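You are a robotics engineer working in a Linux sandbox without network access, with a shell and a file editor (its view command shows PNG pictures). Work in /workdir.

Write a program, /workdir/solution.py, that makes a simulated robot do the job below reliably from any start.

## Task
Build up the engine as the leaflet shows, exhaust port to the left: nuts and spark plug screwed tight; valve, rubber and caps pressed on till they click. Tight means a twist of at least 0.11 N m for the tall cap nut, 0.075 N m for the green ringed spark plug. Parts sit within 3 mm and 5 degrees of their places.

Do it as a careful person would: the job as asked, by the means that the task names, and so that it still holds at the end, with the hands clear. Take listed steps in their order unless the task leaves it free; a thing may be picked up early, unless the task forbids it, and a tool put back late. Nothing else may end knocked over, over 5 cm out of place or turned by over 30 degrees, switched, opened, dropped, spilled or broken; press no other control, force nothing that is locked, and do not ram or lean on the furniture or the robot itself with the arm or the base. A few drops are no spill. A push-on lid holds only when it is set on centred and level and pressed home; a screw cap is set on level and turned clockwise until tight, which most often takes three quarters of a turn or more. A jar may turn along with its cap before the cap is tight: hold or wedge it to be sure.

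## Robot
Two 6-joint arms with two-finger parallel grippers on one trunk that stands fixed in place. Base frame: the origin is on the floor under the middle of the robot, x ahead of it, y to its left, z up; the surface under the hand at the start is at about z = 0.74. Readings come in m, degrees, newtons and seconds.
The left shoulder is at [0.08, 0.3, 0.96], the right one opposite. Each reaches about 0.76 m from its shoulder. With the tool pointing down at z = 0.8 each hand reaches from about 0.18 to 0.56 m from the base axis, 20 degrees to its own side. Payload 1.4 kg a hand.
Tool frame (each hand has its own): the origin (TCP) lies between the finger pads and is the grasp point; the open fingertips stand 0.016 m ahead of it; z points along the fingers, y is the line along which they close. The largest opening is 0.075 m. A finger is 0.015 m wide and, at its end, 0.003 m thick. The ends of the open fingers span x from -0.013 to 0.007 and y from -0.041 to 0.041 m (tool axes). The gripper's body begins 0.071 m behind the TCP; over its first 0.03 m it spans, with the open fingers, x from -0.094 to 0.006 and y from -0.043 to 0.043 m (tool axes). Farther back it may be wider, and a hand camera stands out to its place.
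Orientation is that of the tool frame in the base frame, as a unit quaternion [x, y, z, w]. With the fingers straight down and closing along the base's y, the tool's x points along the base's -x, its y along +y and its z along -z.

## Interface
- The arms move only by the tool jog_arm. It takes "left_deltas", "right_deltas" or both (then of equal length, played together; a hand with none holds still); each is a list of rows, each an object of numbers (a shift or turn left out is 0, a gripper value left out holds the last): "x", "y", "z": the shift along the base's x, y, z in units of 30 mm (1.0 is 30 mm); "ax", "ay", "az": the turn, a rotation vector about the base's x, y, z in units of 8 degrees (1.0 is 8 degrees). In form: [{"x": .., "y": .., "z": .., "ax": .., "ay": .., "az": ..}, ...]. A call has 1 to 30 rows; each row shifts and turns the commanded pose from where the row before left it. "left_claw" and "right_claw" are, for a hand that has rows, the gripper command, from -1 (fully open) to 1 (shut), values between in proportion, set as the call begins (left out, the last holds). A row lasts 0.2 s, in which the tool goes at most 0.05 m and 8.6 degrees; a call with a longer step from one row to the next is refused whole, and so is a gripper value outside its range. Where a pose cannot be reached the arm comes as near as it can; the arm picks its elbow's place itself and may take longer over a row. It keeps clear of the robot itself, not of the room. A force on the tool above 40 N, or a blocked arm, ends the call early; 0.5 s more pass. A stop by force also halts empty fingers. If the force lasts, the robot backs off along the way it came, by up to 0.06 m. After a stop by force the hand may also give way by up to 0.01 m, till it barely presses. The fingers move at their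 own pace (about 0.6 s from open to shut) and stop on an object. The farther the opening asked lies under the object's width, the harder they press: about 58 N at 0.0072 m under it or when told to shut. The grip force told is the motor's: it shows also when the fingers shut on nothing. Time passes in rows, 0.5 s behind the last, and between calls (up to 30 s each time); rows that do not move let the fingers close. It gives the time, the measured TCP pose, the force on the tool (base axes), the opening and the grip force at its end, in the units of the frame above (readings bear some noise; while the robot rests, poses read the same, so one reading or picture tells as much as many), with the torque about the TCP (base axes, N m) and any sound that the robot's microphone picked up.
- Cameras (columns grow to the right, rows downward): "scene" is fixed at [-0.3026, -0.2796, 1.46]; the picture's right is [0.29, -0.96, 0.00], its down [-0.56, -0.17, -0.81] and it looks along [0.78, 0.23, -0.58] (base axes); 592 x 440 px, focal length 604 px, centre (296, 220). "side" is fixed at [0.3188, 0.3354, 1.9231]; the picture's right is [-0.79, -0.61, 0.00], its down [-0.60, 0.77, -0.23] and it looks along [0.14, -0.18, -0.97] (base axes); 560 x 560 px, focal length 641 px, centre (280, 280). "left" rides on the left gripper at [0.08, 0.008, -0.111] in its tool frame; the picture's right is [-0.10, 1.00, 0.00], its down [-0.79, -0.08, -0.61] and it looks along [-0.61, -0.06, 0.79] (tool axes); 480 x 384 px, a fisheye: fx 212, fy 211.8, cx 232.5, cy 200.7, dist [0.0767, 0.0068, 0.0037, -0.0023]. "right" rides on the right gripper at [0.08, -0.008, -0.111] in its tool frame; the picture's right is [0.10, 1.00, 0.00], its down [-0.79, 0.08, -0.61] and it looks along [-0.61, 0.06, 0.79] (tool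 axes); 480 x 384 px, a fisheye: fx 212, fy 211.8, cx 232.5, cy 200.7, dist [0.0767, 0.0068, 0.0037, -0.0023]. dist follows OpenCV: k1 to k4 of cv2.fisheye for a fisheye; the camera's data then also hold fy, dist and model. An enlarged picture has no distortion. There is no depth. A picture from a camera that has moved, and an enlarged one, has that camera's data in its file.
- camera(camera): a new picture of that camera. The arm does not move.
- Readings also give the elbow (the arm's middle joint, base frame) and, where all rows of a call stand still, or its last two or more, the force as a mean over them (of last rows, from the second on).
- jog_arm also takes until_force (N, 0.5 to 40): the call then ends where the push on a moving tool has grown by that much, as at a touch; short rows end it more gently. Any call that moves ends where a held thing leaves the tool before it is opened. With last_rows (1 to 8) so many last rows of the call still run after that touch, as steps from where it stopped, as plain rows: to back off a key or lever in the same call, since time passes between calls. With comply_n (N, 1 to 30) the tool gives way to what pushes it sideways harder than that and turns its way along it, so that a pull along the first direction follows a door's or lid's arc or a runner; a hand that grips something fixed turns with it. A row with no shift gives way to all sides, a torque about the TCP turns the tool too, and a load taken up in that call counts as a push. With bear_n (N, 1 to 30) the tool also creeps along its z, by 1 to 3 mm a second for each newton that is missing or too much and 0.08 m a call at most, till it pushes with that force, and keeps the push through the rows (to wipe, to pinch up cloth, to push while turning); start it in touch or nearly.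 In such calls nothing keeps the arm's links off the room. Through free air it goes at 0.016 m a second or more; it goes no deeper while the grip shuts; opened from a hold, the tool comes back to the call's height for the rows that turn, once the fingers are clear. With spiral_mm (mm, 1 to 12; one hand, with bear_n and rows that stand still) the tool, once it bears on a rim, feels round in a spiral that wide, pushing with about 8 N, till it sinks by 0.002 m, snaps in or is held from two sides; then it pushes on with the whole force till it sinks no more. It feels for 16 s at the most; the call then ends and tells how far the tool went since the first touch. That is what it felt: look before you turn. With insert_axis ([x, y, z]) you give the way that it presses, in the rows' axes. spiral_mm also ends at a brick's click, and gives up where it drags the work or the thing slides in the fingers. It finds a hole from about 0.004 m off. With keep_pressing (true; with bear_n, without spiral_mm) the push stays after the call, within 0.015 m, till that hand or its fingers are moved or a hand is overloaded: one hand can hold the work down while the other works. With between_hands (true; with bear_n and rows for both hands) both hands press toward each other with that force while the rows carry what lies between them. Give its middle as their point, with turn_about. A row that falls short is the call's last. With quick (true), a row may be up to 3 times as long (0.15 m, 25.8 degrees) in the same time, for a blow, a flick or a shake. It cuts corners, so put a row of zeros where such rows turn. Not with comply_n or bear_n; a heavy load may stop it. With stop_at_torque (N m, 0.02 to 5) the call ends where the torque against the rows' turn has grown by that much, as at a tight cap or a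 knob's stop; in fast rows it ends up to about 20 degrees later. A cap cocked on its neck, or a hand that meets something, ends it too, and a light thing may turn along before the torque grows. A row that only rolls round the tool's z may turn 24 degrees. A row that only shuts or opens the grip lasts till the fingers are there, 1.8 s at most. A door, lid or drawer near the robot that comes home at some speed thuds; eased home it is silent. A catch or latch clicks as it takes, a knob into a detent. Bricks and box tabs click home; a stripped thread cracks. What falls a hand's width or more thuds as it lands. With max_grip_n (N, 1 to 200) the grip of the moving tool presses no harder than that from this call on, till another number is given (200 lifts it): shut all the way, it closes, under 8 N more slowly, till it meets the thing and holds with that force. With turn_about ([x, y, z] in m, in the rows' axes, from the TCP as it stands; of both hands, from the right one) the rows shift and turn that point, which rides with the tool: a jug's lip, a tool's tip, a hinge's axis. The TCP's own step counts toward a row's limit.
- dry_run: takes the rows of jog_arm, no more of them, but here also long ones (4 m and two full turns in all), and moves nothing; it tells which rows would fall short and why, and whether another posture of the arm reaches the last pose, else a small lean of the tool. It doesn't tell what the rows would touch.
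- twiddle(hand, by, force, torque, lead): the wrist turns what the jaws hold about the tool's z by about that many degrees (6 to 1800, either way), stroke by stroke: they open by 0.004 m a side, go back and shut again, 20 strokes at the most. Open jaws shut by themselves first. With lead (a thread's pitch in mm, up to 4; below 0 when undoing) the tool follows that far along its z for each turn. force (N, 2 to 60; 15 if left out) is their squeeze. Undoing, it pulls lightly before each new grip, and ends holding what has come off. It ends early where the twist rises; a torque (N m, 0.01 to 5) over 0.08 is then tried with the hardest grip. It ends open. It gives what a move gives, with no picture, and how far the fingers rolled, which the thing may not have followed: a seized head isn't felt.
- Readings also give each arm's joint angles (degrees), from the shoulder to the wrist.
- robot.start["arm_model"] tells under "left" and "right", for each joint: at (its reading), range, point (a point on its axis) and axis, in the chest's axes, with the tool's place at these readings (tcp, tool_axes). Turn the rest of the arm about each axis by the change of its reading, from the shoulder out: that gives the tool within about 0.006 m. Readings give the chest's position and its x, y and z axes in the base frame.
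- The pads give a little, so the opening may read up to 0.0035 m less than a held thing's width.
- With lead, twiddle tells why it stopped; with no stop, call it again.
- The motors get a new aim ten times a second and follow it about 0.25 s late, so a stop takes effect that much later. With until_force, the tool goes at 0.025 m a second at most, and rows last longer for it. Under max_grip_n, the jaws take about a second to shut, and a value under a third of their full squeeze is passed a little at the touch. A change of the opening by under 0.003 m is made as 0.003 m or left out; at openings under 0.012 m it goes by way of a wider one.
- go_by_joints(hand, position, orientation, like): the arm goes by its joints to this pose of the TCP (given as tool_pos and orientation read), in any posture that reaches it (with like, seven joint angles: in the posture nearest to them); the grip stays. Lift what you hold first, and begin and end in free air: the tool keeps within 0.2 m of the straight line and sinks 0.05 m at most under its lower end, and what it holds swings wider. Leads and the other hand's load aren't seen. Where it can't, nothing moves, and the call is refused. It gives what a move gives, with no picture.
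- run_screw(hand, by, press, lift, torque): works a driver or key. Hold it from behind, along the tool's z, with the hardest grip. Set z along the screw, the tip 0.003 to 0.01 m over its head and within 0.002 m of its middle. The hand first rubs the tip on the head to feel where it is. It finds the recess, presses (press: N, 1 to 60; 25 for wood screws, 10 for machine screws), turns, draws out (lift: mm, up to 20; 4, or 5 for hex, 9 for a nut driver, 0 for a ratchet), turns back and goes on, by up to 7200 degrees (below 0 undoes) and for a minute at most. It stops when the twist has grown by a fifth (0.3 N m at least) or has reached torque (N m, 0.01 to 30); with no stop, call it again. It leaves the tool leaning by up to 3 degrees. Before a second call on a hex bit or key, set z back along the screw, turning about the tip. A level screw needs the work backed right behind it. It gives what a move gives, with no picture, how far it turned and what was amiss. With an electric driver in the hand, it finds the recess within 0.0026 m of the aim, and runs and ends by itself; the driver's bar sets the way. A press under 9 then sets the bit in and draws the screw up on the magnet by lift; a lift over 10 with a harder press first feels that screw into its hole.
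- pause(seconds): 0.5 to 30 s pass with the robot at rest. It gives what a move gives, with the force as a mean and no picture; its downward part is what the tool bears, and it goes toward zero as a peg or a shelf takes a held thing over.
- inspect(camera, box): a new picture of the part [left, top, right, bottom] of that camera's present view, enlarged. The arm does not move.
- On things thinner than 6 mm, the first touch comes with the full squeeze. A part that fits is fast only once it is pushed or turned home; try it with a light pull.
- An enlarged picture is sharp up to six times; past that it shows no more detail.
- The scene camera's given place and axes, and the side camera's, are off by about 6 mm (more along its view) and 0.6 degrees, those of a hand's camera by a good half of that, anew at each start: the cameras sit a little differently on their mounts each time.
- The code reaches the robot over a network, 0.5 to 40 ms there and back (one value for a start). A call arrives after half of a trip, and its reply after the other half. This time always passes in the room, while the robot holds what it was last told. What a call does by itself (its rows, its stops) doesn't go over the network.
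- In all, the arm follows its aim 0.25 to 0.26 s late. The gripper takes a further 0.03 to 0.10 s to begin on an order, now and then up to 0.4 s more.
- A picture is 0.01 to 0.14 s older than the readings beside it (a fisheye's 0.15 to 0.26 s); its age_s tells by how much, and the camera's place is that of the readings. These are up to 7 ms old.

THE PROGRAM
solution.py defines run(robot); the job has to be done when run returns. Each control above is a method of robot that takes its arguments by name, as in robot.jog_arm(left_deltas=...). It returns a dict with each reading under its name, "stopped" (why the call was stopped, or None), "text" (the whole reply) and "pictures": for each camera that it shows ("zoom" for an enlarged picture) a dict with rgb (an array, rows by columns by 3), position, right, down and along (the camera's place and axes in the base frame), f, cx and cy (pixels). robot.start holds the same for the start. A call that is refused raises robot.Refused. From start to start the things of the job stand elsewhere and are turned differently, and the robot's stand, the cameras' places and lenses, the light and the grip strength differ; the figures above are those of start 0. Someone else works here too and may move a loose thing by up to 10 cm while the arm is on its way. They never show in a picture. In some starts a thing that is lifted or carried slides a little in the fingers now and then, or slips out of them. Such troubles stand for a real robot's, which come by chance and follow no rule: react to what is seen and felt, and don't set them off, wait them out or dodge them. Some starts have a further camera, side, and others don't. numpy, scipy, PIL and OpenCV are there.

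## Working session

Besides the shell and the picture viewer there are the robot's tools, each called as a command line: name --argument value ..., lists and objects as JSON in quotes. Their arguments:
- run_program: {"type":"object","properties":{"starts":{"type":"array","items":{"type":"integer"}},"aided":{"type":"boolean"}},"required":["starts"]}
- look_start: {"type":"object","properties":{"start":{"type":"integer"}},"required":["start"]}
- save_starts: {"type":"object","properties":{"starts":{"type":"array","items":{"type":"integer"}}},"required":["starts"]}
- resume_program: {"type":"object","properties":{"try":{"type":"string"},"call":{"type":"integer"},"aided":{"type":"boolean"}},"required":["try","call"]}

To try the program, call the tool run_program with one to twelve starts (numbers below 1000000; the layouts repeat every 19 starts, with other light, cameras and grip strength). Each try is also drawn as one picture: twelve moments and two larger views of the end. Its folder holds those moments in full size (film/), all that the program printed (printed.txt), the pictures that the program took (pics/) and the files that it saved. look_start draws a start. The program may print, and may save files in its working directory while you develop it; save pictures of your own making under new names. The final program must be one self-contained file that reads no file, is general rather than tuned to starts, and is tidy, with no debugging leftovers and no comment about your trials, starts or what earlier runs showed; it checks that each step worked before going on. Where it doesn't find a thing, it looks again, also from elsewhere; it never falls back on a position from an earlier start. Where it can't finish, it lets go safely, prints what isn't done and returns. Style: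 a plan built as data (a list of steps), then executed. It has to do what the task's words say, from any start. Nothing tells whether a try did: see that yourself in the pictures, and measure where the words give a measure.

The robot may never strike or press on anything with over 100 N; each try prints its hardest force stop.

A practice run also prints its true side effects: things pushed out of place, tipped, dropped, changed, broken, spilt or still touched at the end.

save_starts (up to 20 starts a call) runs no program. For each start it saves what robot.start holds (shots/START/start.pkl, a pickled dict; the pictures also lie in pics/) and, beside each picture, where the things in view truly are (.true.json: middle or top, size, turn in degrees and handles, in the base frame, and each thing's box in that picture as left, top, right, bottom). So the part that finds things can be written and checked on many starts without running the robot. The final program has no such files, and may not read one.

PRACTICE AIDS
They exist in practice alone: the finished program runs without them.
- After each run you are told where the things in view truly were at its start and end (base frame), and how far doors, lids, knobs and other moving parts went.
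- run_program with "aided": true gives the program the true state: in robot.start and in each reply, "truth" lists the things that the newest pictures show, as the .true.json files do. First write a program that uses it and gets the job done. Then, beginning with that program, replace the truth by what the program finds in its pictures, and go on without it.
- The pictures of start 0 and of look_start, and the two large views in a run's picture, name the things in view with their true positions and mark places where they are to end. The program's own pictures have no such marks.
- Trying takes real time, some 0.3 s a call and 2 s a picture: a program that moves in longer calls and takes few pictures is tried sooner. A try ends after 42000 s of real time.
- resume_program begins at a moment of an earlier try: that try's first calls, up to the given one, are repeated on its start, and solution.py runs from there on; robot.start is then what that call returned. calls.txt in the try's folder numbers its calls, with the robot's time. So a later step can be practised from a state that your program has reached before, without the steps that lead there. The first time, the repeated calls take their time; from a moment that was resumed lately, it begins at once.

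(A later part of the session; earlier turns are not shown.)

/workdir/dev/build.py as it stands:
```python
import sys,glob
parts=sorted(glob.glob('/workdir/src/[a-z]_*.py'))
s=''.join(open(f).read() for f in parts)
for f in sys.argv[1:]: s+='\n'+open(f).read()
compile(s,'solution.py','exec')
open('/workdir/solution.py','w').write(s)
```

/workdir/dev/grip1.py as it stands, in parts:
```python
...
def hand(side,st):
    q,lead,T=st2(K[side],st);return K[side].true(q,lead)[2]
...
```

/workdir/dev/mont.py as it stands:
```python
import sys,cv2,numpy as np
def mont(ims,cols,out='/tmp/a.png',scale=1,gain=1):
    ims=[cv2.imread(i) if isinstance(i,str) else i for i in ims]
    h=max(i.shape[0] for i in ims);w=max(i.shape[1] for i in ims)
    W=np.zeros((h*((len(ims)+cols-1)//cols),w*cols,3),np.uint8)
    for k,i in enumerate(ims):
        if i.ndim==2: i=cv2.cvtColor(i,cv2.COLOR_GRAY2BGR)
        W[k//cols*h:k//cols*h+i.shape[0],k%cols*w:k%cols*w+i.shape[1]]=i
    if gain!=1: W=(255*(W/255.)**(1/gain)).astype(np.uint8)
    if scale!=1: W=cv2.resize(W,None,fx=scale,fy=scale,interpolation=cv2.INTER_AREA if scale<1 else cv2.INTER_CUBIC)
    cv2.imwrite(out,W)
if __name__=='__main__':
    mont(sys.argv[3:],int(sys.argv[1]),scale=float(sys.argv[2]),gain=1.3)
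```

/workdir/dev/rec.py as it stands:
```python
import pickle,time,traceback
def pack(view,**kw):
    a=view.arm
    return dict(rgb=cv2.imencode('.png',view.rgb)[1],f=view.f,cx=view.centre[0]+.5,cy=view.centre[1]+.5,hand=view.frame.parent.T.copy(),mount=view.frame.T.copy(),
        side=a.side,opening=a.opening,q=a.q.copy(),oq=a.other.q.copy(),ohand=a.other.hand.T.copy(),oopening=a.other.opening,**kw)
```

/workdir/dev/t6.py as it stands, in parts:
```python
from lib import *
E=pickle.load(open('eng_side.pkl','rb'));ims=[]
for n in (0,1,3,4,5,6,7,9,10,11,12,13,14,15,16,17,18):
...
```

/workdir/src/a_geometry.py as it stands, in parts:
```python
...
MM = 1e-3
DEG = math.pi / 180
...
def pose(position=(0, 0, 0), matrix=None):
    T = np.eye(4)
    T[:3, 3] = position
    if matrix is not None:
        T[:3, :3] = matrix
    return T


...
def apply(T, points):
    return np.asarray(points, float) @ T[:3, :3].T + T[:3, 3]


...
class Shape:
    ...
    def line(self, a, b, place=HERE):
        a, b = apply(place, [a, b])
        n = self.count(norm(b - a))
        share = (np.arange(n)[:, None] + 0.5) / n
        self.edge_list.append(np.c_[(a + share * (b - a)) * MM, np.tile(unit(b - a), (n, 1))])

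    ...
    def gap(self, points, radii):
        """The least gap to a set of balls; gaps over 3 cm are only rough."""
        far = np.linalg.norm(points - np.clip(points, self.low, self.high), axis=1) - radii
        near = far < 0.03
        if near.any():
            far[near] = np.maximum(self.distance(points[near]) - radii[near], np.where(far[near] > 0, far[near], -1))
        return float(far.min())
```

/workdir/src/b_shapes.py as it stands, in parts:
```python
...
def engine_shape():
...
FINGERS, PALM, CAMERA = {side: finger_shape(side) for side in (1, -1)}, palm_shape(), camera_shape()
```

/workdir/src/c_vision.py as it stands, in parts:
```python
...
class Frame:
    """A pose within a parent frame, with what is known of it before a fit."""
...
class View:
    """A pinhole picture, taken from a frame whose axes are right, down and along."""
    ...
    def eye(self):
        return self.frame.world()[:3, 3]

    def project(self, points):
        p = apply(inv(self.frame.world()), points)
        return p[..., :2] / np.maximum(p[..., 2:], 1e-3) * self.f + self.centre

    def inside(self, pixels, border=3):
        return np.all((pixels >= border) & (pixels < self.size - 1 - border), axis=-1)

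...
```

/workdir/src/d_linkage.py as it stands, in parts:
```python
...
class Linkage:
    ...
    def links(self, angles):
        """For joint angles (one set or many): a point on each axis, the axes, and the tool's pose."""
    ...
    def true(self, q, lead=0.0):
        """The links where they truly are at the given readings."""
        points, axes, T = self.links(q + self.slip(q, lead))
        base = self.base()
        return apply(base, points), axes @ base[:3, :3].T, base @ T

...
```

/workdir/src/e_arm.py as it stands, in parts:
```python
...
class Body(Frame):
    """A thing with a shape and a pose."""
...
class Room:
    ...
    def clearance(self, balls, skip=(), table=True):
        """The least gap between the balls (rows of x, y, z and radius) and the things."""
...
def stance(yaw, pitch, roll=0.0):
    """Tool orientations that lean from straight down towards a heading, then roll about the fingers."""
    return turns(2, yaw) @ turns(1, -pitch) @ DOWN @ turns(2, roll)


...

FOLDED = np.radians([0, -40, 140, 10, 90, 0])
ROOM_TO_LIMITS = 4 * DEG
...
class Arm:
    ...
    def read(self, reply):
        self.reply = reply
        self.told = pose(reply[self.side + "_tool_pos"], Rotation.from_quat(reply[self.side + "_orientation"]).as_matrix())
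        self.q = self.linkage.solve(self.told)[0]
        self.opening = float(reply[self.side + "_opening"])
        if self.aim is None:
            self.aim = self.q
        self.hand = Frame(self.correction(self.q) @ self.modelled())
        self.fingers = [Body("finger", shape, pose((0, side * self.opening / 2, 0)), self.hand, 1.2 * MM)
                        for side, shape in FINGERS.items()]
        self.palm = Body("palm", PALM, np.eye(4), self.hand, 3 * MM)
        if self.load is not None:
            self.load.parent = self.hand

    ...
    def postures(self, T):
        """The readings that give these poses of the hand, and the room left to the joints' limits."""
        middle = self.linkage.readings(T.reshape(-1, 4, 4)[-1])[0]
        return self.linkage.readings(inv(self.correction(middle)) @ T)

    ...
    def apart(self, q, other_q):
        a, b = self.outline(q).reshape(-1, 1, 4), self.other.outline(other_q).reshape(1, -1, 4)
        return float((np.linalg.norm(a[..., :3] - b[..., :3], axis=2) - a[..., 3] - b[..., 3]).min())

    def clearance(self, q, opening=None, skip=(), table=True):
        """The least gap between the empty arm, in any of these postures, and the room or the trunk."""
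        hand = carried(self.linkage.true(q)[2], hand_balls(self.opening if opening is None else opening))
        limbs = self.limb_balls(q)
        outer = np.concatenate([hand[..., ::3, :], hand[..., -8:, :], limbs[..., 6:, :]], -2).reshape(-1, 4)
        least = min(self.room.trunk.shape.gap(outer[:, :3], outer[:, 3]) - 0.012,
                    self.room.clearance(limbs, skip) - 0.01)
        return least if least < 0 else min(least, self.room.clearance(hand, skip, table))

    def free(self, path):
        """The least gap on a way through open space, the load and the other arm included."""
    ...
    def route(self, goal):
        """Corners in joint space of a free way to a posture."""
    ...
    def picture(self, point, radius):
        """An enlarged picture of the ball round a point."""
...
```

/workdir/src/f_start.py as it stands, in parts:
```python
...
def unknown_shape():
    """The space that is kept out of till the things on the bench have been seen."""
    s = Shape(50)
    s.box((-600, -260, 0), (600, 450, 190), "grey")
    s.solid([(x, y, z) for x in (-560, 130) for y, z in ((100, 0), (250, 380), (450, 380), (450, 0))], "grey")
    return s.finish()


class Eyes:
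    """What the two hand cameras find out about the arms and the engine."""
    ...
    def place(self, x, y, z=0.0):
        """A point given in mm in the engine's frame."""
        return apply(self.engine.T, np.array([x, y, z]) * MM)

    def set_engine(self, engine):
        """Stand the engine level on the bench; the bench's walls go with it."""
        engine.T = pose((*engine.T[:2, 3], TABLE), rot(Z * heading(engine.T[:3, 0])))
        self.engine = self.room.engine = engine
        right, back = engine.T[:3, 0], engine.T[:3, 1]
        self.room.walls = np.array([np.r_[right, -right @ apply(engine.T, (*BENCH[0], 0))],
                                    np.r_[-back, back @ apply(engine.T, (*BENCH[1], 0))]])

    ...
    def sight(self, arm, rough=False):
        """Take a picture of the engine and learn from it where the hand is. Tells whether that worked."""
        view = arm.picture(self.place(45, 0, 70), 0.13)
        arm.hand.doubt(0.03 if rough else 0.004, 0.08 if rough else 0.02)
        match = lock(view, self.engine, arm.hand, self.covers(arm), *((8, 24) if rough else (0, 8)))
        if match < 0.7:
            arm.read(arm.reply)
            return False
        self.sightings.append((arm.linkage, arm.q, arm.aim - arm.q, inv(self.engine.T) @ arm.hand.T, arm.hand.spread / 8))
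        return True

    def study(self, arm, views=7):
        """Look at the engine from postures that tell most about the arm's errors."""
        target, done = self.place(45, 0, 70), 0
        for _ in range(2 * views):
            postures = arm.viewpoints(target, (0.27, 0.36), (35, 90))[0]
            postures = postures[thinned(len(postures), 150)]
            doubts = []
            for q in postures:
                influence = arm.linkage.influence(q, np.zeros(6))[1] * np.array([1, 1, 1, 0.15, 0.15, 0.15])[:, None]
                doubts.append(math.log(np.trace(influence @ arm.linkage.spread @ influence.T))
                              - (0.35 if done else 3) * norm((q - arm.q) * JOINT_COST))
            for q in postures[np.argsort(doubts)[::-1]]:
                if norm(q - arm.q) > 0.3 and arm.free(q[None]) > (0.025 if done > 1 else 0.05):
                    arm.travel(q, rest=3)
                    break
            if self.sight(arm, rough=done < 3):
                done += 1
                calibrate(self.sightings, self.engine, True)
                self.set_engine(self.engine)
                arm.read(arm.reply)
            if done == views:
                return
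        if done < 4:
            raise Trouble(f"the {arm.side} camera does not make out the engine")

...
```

run_program --starts '[0,9]' --aided true

```text
start 0: the program ran to its end; ended at 12 s after 14 calls; force stops 0; side effects: none; picture: runs/013_start0/film.png
truly, at the start (base frame, m): base gasket middle [0.546, 0.226, 0.755], turned -135.0 degrees; copper head gasket middle [0.631, 0.312, 0.755], turned -135.0 degrees; finned barrel middle [0.677, 0.128, 0.777], turned -108.0 degrees; cylinder head middle [0.797, 0.244, 0.756], turned -70.0 degrees; hollow dowel middle [0.549, 0.329, 0.748], turned 131.0 degrees; hollow dowel middle [0.577, -0.137, 0.748], turned -74.0 degrees; thick washer middle [0.412, 0.118, 0.756], turned -135.0 degrees; thick washer middle [0.377, 0.083, 0.756], turned -135.0 degrees; thick washer middle [0.342, 0.047, 0.756], turned -135.0 degrees; thick washer middle [0.306, 0.012, 0.756], turned -135.0 degrees; tall cap nut middle [0.446, 0.052, 0.754], turned 167.0 degrees; tall cap nut middle [0.337, 0.097, 0.747], turned -22.0 degrees; tall cap nut middle [0.412, 0.011, 0.754], turned 81.0 degrees; tall cap nut middle [0.253, -0.034, 0.752], turned -47.0 degrees; green ringed spark plug middle [0.323, -0.139, 0.757], turned -135.0 degrees; plug cap middle [0.477, -0.206, 0.75], turned 31.0 degrees
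truly, at the end (base frame, m): base gasket middle [0.546, 0.226, 0.755], turned -135.0 degrees; copper head gasket middle [0.631, 0.312, 0.755], turned -135.0 degrees; finned barrel middle [0.677, 0.128, 0.777], turned -108.0 degrees; cylinder head middle [0.797, 0.244, 0.756], turned -70.0 degrees; hollow dowel middle [0.549, 0.329, 0.748], turned 131.0 degrees; hollow dowel middle [0.577, -0.137, 0.748], turned -74.0 degrees; thick washer middle [0.412, 0.118, 0.756], turned -135.0 degrees; thick washer middle [0.377, 0.083, 0.756], turned -135.0 degrees; thick washer middle [0.342, 0.047, 0.756], turned -135.0 degrees; thick washer middle [0.306, 0.012, 0.756], turned -135.0 degrees; tall cap nut middle [0.446, 0.052, 0.754], turned 167.0 degrees; tall cap nut middle [0.337, 0.097, 0.747], turned -22.0 degrees; tall cap nut middle [0.412, 0.011, 0.754], turned 81.0 degrees; tall cap nut middle [0.253, -0.034, 0.752], turned -47.0 degrees; green ringed spark plug middle [0.323, -0.139, 0.757], turned -135.0 degrees; plug cap middle [0.477, -0.206, 0.75], turned 31.0 degrees
Traceback (most recent call last):
  File "solution.py", line 1284, in run
    e.get_bearings();print('bearings',e.arms[0].reply['t'],e.arms[1].reply['t'],len(e.sightings),time.process_time())
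    ~~~~~~~~~~~~~~^^
  File "solution.py", line 1270, in get_bearings
    arm.other.park()
    ~~~~~~~~~~~~~~^^
  File "solution.py", line 1011, in park
    self.travel(goal, rest=0)
    ~~~~~~~~~~~^^^^^^^^^^^^^^
  File "solution.py", line 993, in travel
    trouble = self.follow(self.divided(self.route(goal), speed, 8 * DEG)[1:], rest)
                                       ~~~~~~~~~~^^^^^^
  File "solution.py", line 949, in route
    raise Trouble(f"the {self.side} arm finds no free way")
<run_path>.Trouble: the right arm finds no free way

start 9: the program ran to its end; ended at 38 s after 41 calls; force stops 0; side effects: none; picture: runs/013_start9/film.png
truly, at the start (base frame, m): base gasket middle [0.32, 0.125, 0.755], turned -105.0 degrees; copper head gasket middle [0.351, 0.241, 0.755], turned -105.0 degrees; finned barrel middle [0.511, 0.103, 0.777], turned 93.0 degrees; cylinder head middle [0.511, 0.3, 0.756], turned -16.0 degrees; hollow dowel middle [0.662, 0.052, 0.748], turned -68.0 degrees; hollow dowel middle [0.408, -0.37, 0.748], turned -119.0 degrees; thick washer middle [0.308, -0.025, 0.756], turned -90.0 degrees; thick washer middle [0.308, -0.075, 0.756], turned -90.0 degrees; thick washer middle [0.308, -0.125, 0.756], turned -90.0 degrees; thick washer middle [0.308, -0.175, 0.756], turned -90.0 degrees; tall cap nut middle [0.392, -0.057, 0.752], turned 65.0 degrees; tall cap nut middle [0.405, -0.104, 0.747], turned -170.0 degrees; tall cap nut middle [0.35, -0.125, 0.761], turned -90.0 degrees; tall cap nut middle [0.293, -0.274, 0.747], turned -171.0 degrees; green ringed spark plug middle [0.586, -0.253, 0.75], turned -114.0 degrees; plug cap middle [0.474, -0.322, 0.75], turned -133.0 degrees
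truly, at the end (base frame, m): base gasket middle [0.32, 0.125, 0.755], turned -105.0 degrees; copper head gasket middle [0.351, 0.241, 0.755], turned -105.0 degrees; finned barrel middle [0.511, 0.103, 0.777], turned 93.0 degrees; cylinder head middle [0.511, 0.3, 0.756], turned -16.0 degrees; hollow dowel middle [0.662, 0.052, 0.748], turned -68.0 degrees; hollow dowel middle [0.408, -0.37, 0.748], turned -119.0 degrees; thick washer middle [0.308, -0.025, 0.756], turned -90.0 degrees; thick washer middle [0.308, -0.075, 0.756], turned -90.0 degrees; thick washer middle [0.308, -0.125, 0.756], turned -90.0 degrees; thick washer middle [0.308, -0.175, 0.756], turned -90.0 degrees; tall cap nut middle [0.392, -0.057, 0.752], turned 65.0 degrees; tall cap nut middle [0.405, -0.104, 0.747], turned -170.0 degrees; tall cap nut middle [0.35, -0.125, 0.761], turned -90.0 degrees; tall cap nut middle [0.293, -0.274, 0.747], turned -171.0 degrees; green ringed spark plug middle [0.586, -0.253, 0.75], turned -114.0 degrees; plug cap middle [0.474, -0.322, 0.75], turned -133.0 degrees
Traceback (most recent call last):
  File "solution.py", line 1284, in run
    e.get_bearings();print('bearings',e.arms[0].reply['t'],e.arms[1].reply['t'],len(e.sightings),time.process_time())
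    ~~~~~~~~~~~~~~^^
  File "solution.py", line 1271, in get_bearings
    self.study(arm)
    ~~~~~~~~~~^^^^^
  File "solution.py", line 1257, in study
    raise Trouble(f"the {arm.side} camera does not make out the engine")
<run_path>.Trouble: the right camera does not make out the engine
```

```bash
cd /workdir/dev; cat > mock.py <<'EOF'
from lib import *
class Fake:
    class Refused(Exception): pass
    def __init__(s,n): s.start=pickle.load(open(f'/workdir/shots/{n}/start.pkl','rb'))
def put(arm,q,opening=None):
    T=arm.linkage.links(q)[2];r=dict(arm.reply);r[arm.side+'_tool_pos']=T[:3,3];r[arm.side+'_orientation']=Rotation.from_matrix(T[:3,:3]).as_quat()
    if opening is not None: r[arm.side+'_opening']=opening
    arm.aim=None;arm.read(r)
EOF
cat > t7.py <<'EOF'
from mock import *
e=Eyes(Fake(0));E=pickle.load(open('eng_side.pkl','rb'))
e.set_engine(Body('engine',engine_shape(),E[0]));e.room.bodies=[e.engine,Body("unknown", unknown_shape(), np.eye(4), e.engine)]
for arm in e.arms: put(arm,arm.postures(pose(arm.hand.T[:3, 3] + [-0.01, 0, 0.13], stance(0.0, 8 * DEG)))[0])
a=e.arms[1];print(a.q/DEG)
for q in np.linspace(a.q,FOLDED,5): print(a.free(q[None]),a.clearance(q[None]),a.apart(q,a.other.q),a.linkage.true(q)[2][:3,3])
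t=time.time();print(a.route(FOLDED));print(time.time()-t)
EOF
python3 t7.py; cat ../runs/013_start9/calls.txt | tail -32 | tr '\n' ';'; ls ../runs/013_start9/pics | grep png | tr '\n' ' '; python3 mont.py 6 .6 ../runs/013_start0/pics/*zoom.png ../runs/013_start9/pics/*zoom.png
```

```text
[-0.8  14.03 80.24 76.78 89.89 -0.79]
-0.029799995422363286 -0.029799995422363286 0.4866874105454125 [ 0.38 -0.3   1.01]
-0.029799995422363286 -0.029799995422363286 0.48558430421070403 [ 0.39 -0.3   1.02]
-0.029799995422363286 -0.029799995422363286 0.48521090092619873 [ 0.39 -0.3   1.03]
-0.029799995422363286 -0.029799995422363286 0.4857897427847924 [ 0.38 -0.3   1.04]
-0.029799995422363286 -0.029799995422363286 0.48753415520985316 [ 0.37 -0.3   1.05]
10 10.8 s jog_arm;11 10.9 s inspect;12 11.9 s jog_arm;13 11.9 s inspect;14 14.3 s jog_arm;15 14.7 s inspect;16 15.1 s inspect;17 18.5 s jog_arm;18 18.5 s inspect;19 20.7 s jog_arm;20 20.7 s inspect;21 23.0 s jog_arm;22 23.1 s inspect;23 25.4 s jog_arm;24 25.4 s inspect;25 28.8 s jog_arm;26 28.8 s inspect;27 31.4 s jog_arm;28 31.8 s inspect;29 32.3 s inspect;30 32.7 s inspect;31 33.1 s inspect;32 33.6 s inspect;33 34.0 s inspect;34 34.4 s inspect;35 34.9 s inspect;36 35.3 s inspect;37 35.7 s inspect;38 36.2 s inspect;39 36.7 s inspect;40 37.1 s inspect;41 37.5 s inspect;000_left.png 000_right.png 000_scene.png 000_side.png 003_zoom.png 005_zoom.png 010_zoom.png 012_zoom.png 015_zoom.png 017_zoom.png 018_zoom.png 021_zoom.png 023_zoom.png 025_zoom.png 028_zoom.png 030_zoom.png 033_zoom.png 034_zoom.png 035_zoom.png 036_zoom.png 037_zoom.png 038_zoom.png 039_zoom.png 040_zoom.png 041_zoom.png 042_zoom.png 043_zoom.png 044_zoom.png 046_zoom.png 047_zoom.png Traceback (most recent call last):
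  File "/workdir/dev/t7.py", line 7, in <module>
    t=time.time();print(a.route(FOLDED));print(time.time()-t)
                        ~~~~~~~^^^^^^^^
  File "/workdir/src/e_arm.py", line 207, in route
    raise Trouble(f"the {self.side} arm finds no free way")
lib.Trouble: the right arm finds no free way
```

View /tmp/a.png

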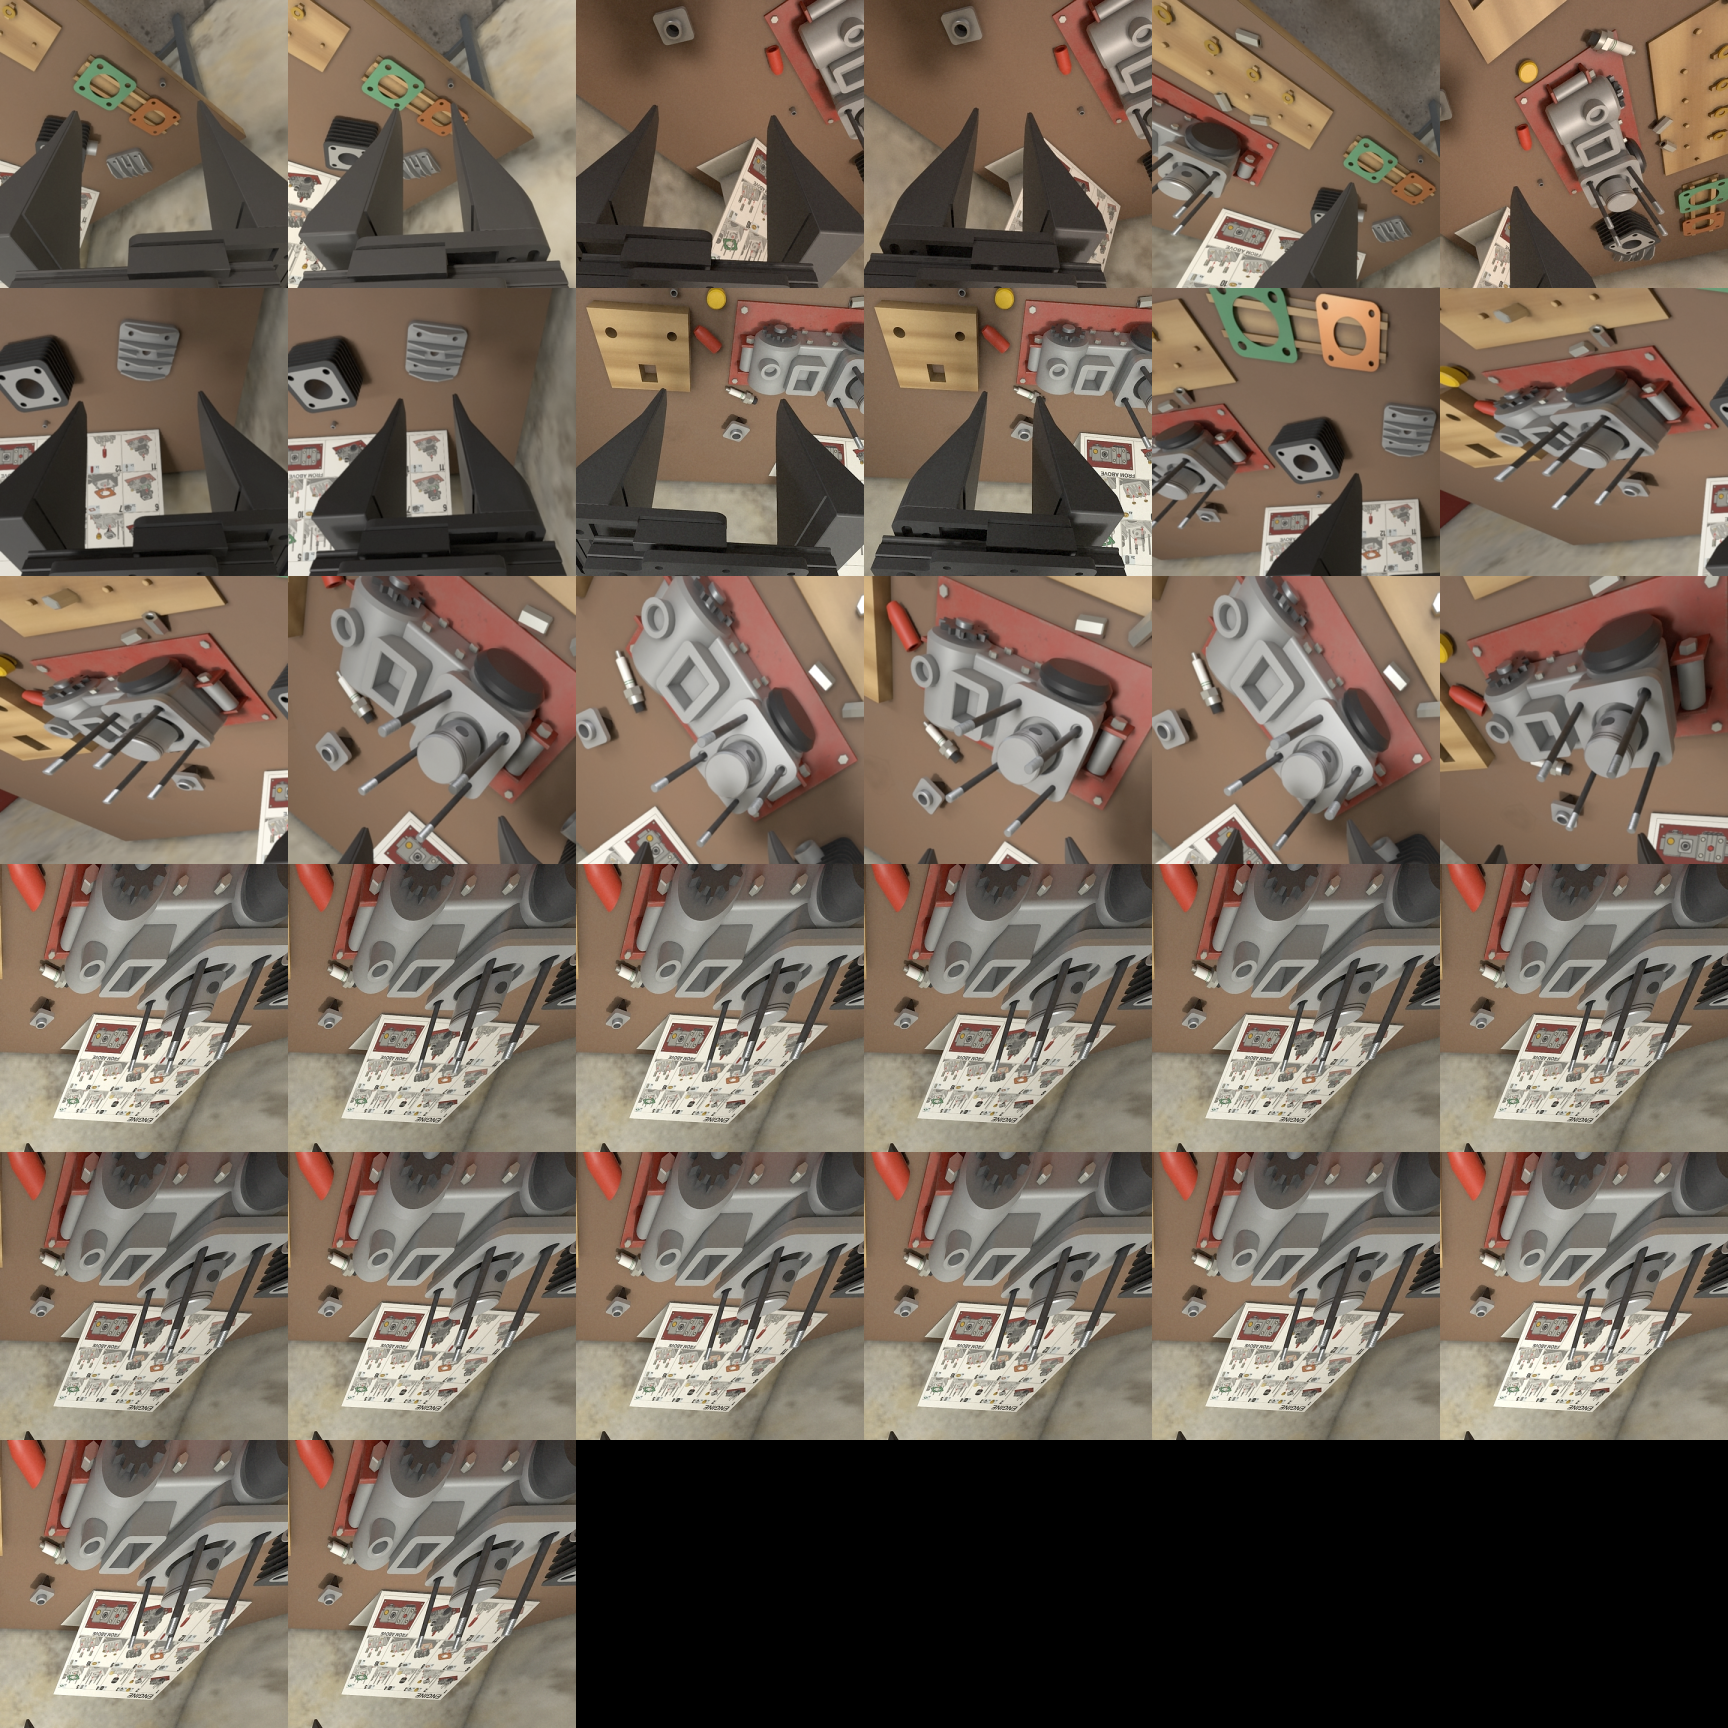

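```bash
cd /workdir/dev; python3 - <<'EOF'
s=open('../src/e_arm.py').read()
s=s.replace("self.room.clearance(limbs, skip) - 0.01)","self.room.clearance(limbs[..., 3:, :], skip) - 0.01)")
s=s.replace("FOLDED = np.radians([0, -40, 140, 10, 90, 0])","FOLDED = np.radians([0, -58, 146, 58, 90, 0])")
open('../src/e_arm.py','w').write(s)
s=open('../src/f_start.py').read()
s=s.replace("view = arm.picture(self.place(45, 0, 70), 0.13)","view = arm.picture(self.place(45, 0, 80), 0.15)")
open('../src/f_start.py','w').write(s)
EOF
python3 t7.py; python3 build.py rec.py exp5.py
```

```text
[-0.8  14.03 80.24 76.78 89.89 -0.79]
0.032121529062740614 0.032121529062740614 0.4866874105454125 [ 0.38 -0.3   1.01]
0.02686171162290922 0.02686171162290922 0.4857012280960012 [ 0.33 -0.3   1.02]
0.02521441588124234 0.02521441588124234 0.4894505372267582 [ 0.27 -0.3   1.02]
0.0288890610153537 0.0288890610153537 0.4982031689578473 [ 0.23 -0.3   0.99]
-0.005653947591781616 -0.005653947591781616 0.49521549758377265 [ 0.19 -0.3   0.94]
[array([-0.01,  0.24,  1.4 ,  1.34,  1.57, -0.01]), array([ 0.  , -1.01,  2.55,  1.01,  1.57,  0.  ])]
0.01063990592956543
```

```bash
cd /workdir/dev; python3 - <<'EOF'
s=open('../src/e_arm.py').read()
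s=s.replace("FOLDED = np.radians([0, -58, 146, 58, 90, 0])","FOLDED = np.radians([0, -52, 130, 58, 90, 0])")
open('../src/e_arm.py','w').write(s)
s=open('../src/a_geometry.py').read()
s=s.replace("near = far < 0.03","near = far < 0.04").replace("gaps over 3 cm","gaps over 4 cm")
open('../src/a_geometry.py','w').write(s)
s=open('../src/f_start.py').read()
s=s.replace("arm.free(q[None]) > (0.025 if done > 1 else 0.05):","arm.free(q[None]) > 0.025 and (done > 1 or arm.linkage.true(q)[2][2, 3] > 1.01):")
open('../src/f_start.py','w').write(s)
EOF
python3 t7.py; python3 build.py rec.py exp5.py
```

```text
[-0.8  14.03 80.24 76.78 89.89 -0.79]
0.03600519654660388 0.03600519654660388 0.4866874105454125 [ 0.38 -0.3   1.01]
0.03881415798216341 0.03881415798216341 0.48645422329391336 [ 0.34 -0.3   1.04]
0.030055288971186415 0.030055288971186415 0.48958880167005675 [ 0.3  -0.3   1.05]
0.0315233168895058 0.0315233168895058 0.49615398897110446 [ 0.26 -0.3   1.04]
0.031915401090235655 0.031915401090235655 0.49650474913794046 [ 0.23 -0.3   1.02]
[array([-0.01,  0.24,  1.4 ,  1.34,  1.57, -0.01]), array([ 0.  , -0.91,  2.27,  1.01,  1.57,  0.  ])]
0.01022648811340332
```

run_program --starts '[0,9]'

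```text
start 0: the program ran to its end; ended at 88 s after 84 calls; force stops 0; side effects: none; picture: runs/014_start0/film.png
truly, at the start (base frame, m): base gasket middle [0.546, 0.226, 0.755], turned -135.0 degrees; copper head gasket middle [0.631, 0.312, 0.755], turned -135.0 degrees; finned barrel middle [0.677, 0.128, 0.777], turned -108.0 degrees; cylinder head middle [0.797, 0.244, 0.756], turned -70.0 degrees; hollow dowel middle [0.549, 0.329, 0.748], turned 131.0 degrees; hollow dowel middle [0.577, -0.137, 0.748], turned -74.0 degrees; thick washer middle [0.412, 0.118, 0.756], turned -135.0 degrees; thick washer middle [0.377, 0.083, 0.756], turned -135.0 degrees; thick washer middle [0.342, 0.047, 0.756], turned -135.0 degrees; thick washer middle [0.306, 0.012, 0.756], turned -135.0 degrees; tall cap nut middle [0.446, 0.052, 0.754], turned 167.0 degrees; tall cap nut middle [0.337, 0.097, 0.747], turned -22.0 degrees; tall cap nut middle [0.412, 0.011, 0.754], turned 81.0 degrees; tall cap nut middle [0.253, -0.034, 0.752], turned -47.0 degrees; green ringed spark plug middle [0.323, -0.139, 0.757], turned -135.0 degrees; plug cap middle [0.477, -0.206, 0.75], turned 31.0 degrees
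truly, at the end (base frame, m): base gasket middle [0.546, 0.226, 0.755], turned -135.0 degrees; copper head gasket middle [0.631, 0.312, 0.755], turned -135.0 degrees; finned barrel middle [0.677, 0.128, 0.777], turned -108.0 degrees; cylinder head middle [0.797, 0.244, 0.756], turned -70.0 degrees; hollow dowel middle [0.549, 0.329, 0.748], turned 131.0 degrees; hollow dowel middle [0.577, -0.137, 0.748], turned -74.0 degrees; thick washer middle [0.412, 0.118, 0.756], turned -135.0 degrees; thick washer middle [0.377, 0.083, 0.756], turned -135.0 degrees; thick washer middle [0.342, 0.047, 0.756], turned -135.0 degrees; thick washer middle [0.306, 0.012, 0.756], turned -135.0 degrees; tall cap nut middle [0.446, 0.052, 0.754], turned 167.0 degrees; tall cap nut middle [0.337, 0.097, 0.747], turned -22.0 degrees; tall cap nut middle [0.412, 0.011, 0.754], turned 81.0 degrees; tall cap nut middle [0.253, -0.034, 0.752], turned -47.0 degrees; green ringed spark plug middle [0.323, -0.139, 0.757], turned -135.0 degrees; plug cap middle [0.477, -0.206, 0.75], turned 31.0 degrees
bearings 32.3 49.3 14 3.9723217
no view [0.86408728 0.09139079 0.75      ]
no view [0.86408728 0.09139079 0.75      ]
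no view [0.86357153 0.02068199 0.75      ]
no view [0.86357153 0.02068199 0.75      ]
survey 11 26 79 146 88.3 5.064624141

start 9: the program ran to its end; ended at 113 s after 106 calls; force stops 0; side effects: none; picture: runs/014_start9/film.png
truly, at the start (base frame, m): base gasket middle [0.32, 0.125, 0.755], turned -105.0 degrees; copper head gasket middle [0.351, 0.241, 0.755], turned -105.0 degrees; finned barrel middle [0.511, 0.103, 0.777], turned 93.0 degrees; cylinder head middle [0.511, 0.3, 0.756], turned -16.0 degrees; hollow dowel middle [0.662, 0.052, 0.748], turned -68.0 degrees; hollow dowel middle [0.408, -0.37, 0.748], turned -119.0 degrees; thick washer middle [0.308, -0.025, 0.756], turned -90.0 degrees; thick washer middle [0.308, -0.075, 0.756], turned -90.0 degrees; thick washer middle [0.308, -0.125, 0.756], turned -90.0 degrees; thick washer middle [0.308, -0.175, 0.756], turned -90.0 degrees; tall cap nut middle [0.392, -0.057, 0.752], turned 65.0 degrees; tall cap nut middle [0.405, -0.104, 0.747], turned -170.0 degrees; tall cap nut middle [0.35, -0.125, 0.761], turned -90.0 degrees; tall cap nut middle [0.293, -0.274, 0.747], turned -171.0 degrees; green ringed spark plug middle [0.586, -0.253, 0.75], turned -114.0 degrees; plug cap middle [0.474, -0.322, 0.75], turned -133.0 degrees
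truly, at the end (base frame, m): base gasket middle [0.32, 0.125, 0.755], turned -105.0 degrees; copper head gasket middle [0.351, 0.241, 0.755], turned -105.0 degrees; finned barrel middle [0.511, 0.103, 0.777], turned 93.0 degrees; cylinder head middle [0.511, 0.3, 0.756], turned -16.0 degrees; hollow dowel middle [0.662, 0.052, 0.748], turned -68.0 degrees; hollow dowel middle [0.408, -0.37, 0.748], turned -119.0 degrees; thick washer middle [0.308, -0.025, 0.756], turned -90.0 degrees; thick washer middle [0.308, -0.075, 0.756], turned -90.0 degrees; thick washer middle [0.308, -0.125, 0.756], turned -90.0 degrees; thick washer middle [0.308, -0.175, 0.756], turned -90.0 degrees; tall cap nut middle [0.392, -0.057, 0.752], turned 65.0 degrees; tall cap nut middle [0.405, -0.104, 0.747], turned -170.0 degrees; tall cap nut middle [0.35, -0.125, 0.761], turned -90.0 degrees; tall cap nut middle [0.293, -0.274, 0.747], turned -171.0 degrees; green ringed spark plug middle [0.586, -0.253, 0.75], turned -114.0 degrees; plug cap middle [0.474, -0.322, 0.75], turned -133.0 degrees
bearings 34.0 50.4 14 3.212855078
survey 11 41 6 87 112.8 5.251226093
```

```bash
cd /workdir/dev; cat >> lib.py <<'EOF'
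def unpack(d):
    hand=Frame(d['hand']);v=View(dict(rgb=cv2.imdecode(d['rgb'],1),f=d['f'],cx=d['cx'],cy=d['cy']),Frame(d['mount'],hand));v.d=d
    def cov(h,op): return [Body("finger", shape, pose((0, side * op / 2, 0)), h, 1.2 * MM) for side, shape in FINGERS.items()]+[Body("palm", PALM, np.eye(4), h, 3 * MM)]
    v.covers=cov(hand,d['opening']);v.others=cov(Frame(d['ohand']),d['oopening']);return v
def ortho(views,E,cell=.8,z=0.004,xr=(-570,520),yr=(-270,320)):
    xs=np.arange(*xr,cell);ys=np.arange(yr[1],yr[0],-cell)
    G=apply(E,np.stack(np.broadcast_arrays(xs[None,:]*MM,ys[:,None]*MM,z),-1));out=np.zeros(G.shape,np.uint8);best=np.zeros(G.shape[:2])
    for v in views:
        px=v.project(G);way=v.eye()-G;sc=v.inside(px)*way[...,2]/np.sum(way*way,-1)
        m=sc>best;im=cv2.remap(v.rgb[...,::-1].copy(),px.astype(np.float32),None,cv2.INTER_LINEAR);out[m]=im[m];best[m]=sc[m]
    return (255*(out/255.)**(1/1.3)).astype(np.uint8)
EOF
cat > t8.py <<'EOF'
from lib import *
ims=[]
for r in sys.argv[1:]:
    D=pickle.load(open(f'../runs/{r}/data.pkl','rb'));V=[unpack(d) for d in D['views']]
    print(D['engine'][:3,3],[round(v.f) for v in V])
    im=ortho(V,D['engine'],1.)
    for x in range(-500,520,100): cv2.line(im,(x+570,0),(x+570,999),(0,255,255) if x else (0,0,255),1)
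    for y in range(-200,320,100): cv2.line(im,(0,320-y),(1999,320-y),(0,255,255) if y else (0,0,255),1)
    ims.append(im)
mont(ims,2,scale=.85)
EOF
python3 t8.py 014_start0 014_start9
```

```text
[ 0.5  -0.06  0.74] [885, 464, 614, 712, 595, 393, 410, 863, 488, 581, 212, 686, 572, 371, 401, 509, 436, 848, 513, 227, 667, 512, 409, 1037, 736, 580]
[ 0.49 -0.09  0.74] [587, 555, 228, 595, 782, 380, 557, 1031, 520, 799, 585, 355, 1042, 555, 772, 544, 378, 951, 601, 205, 633, 611, 411, 981, 475, 1106, 913, 587, 340, 880, 614, 413, 517, 640, 530, 787, 834, 545, 803, 706, 582]
```

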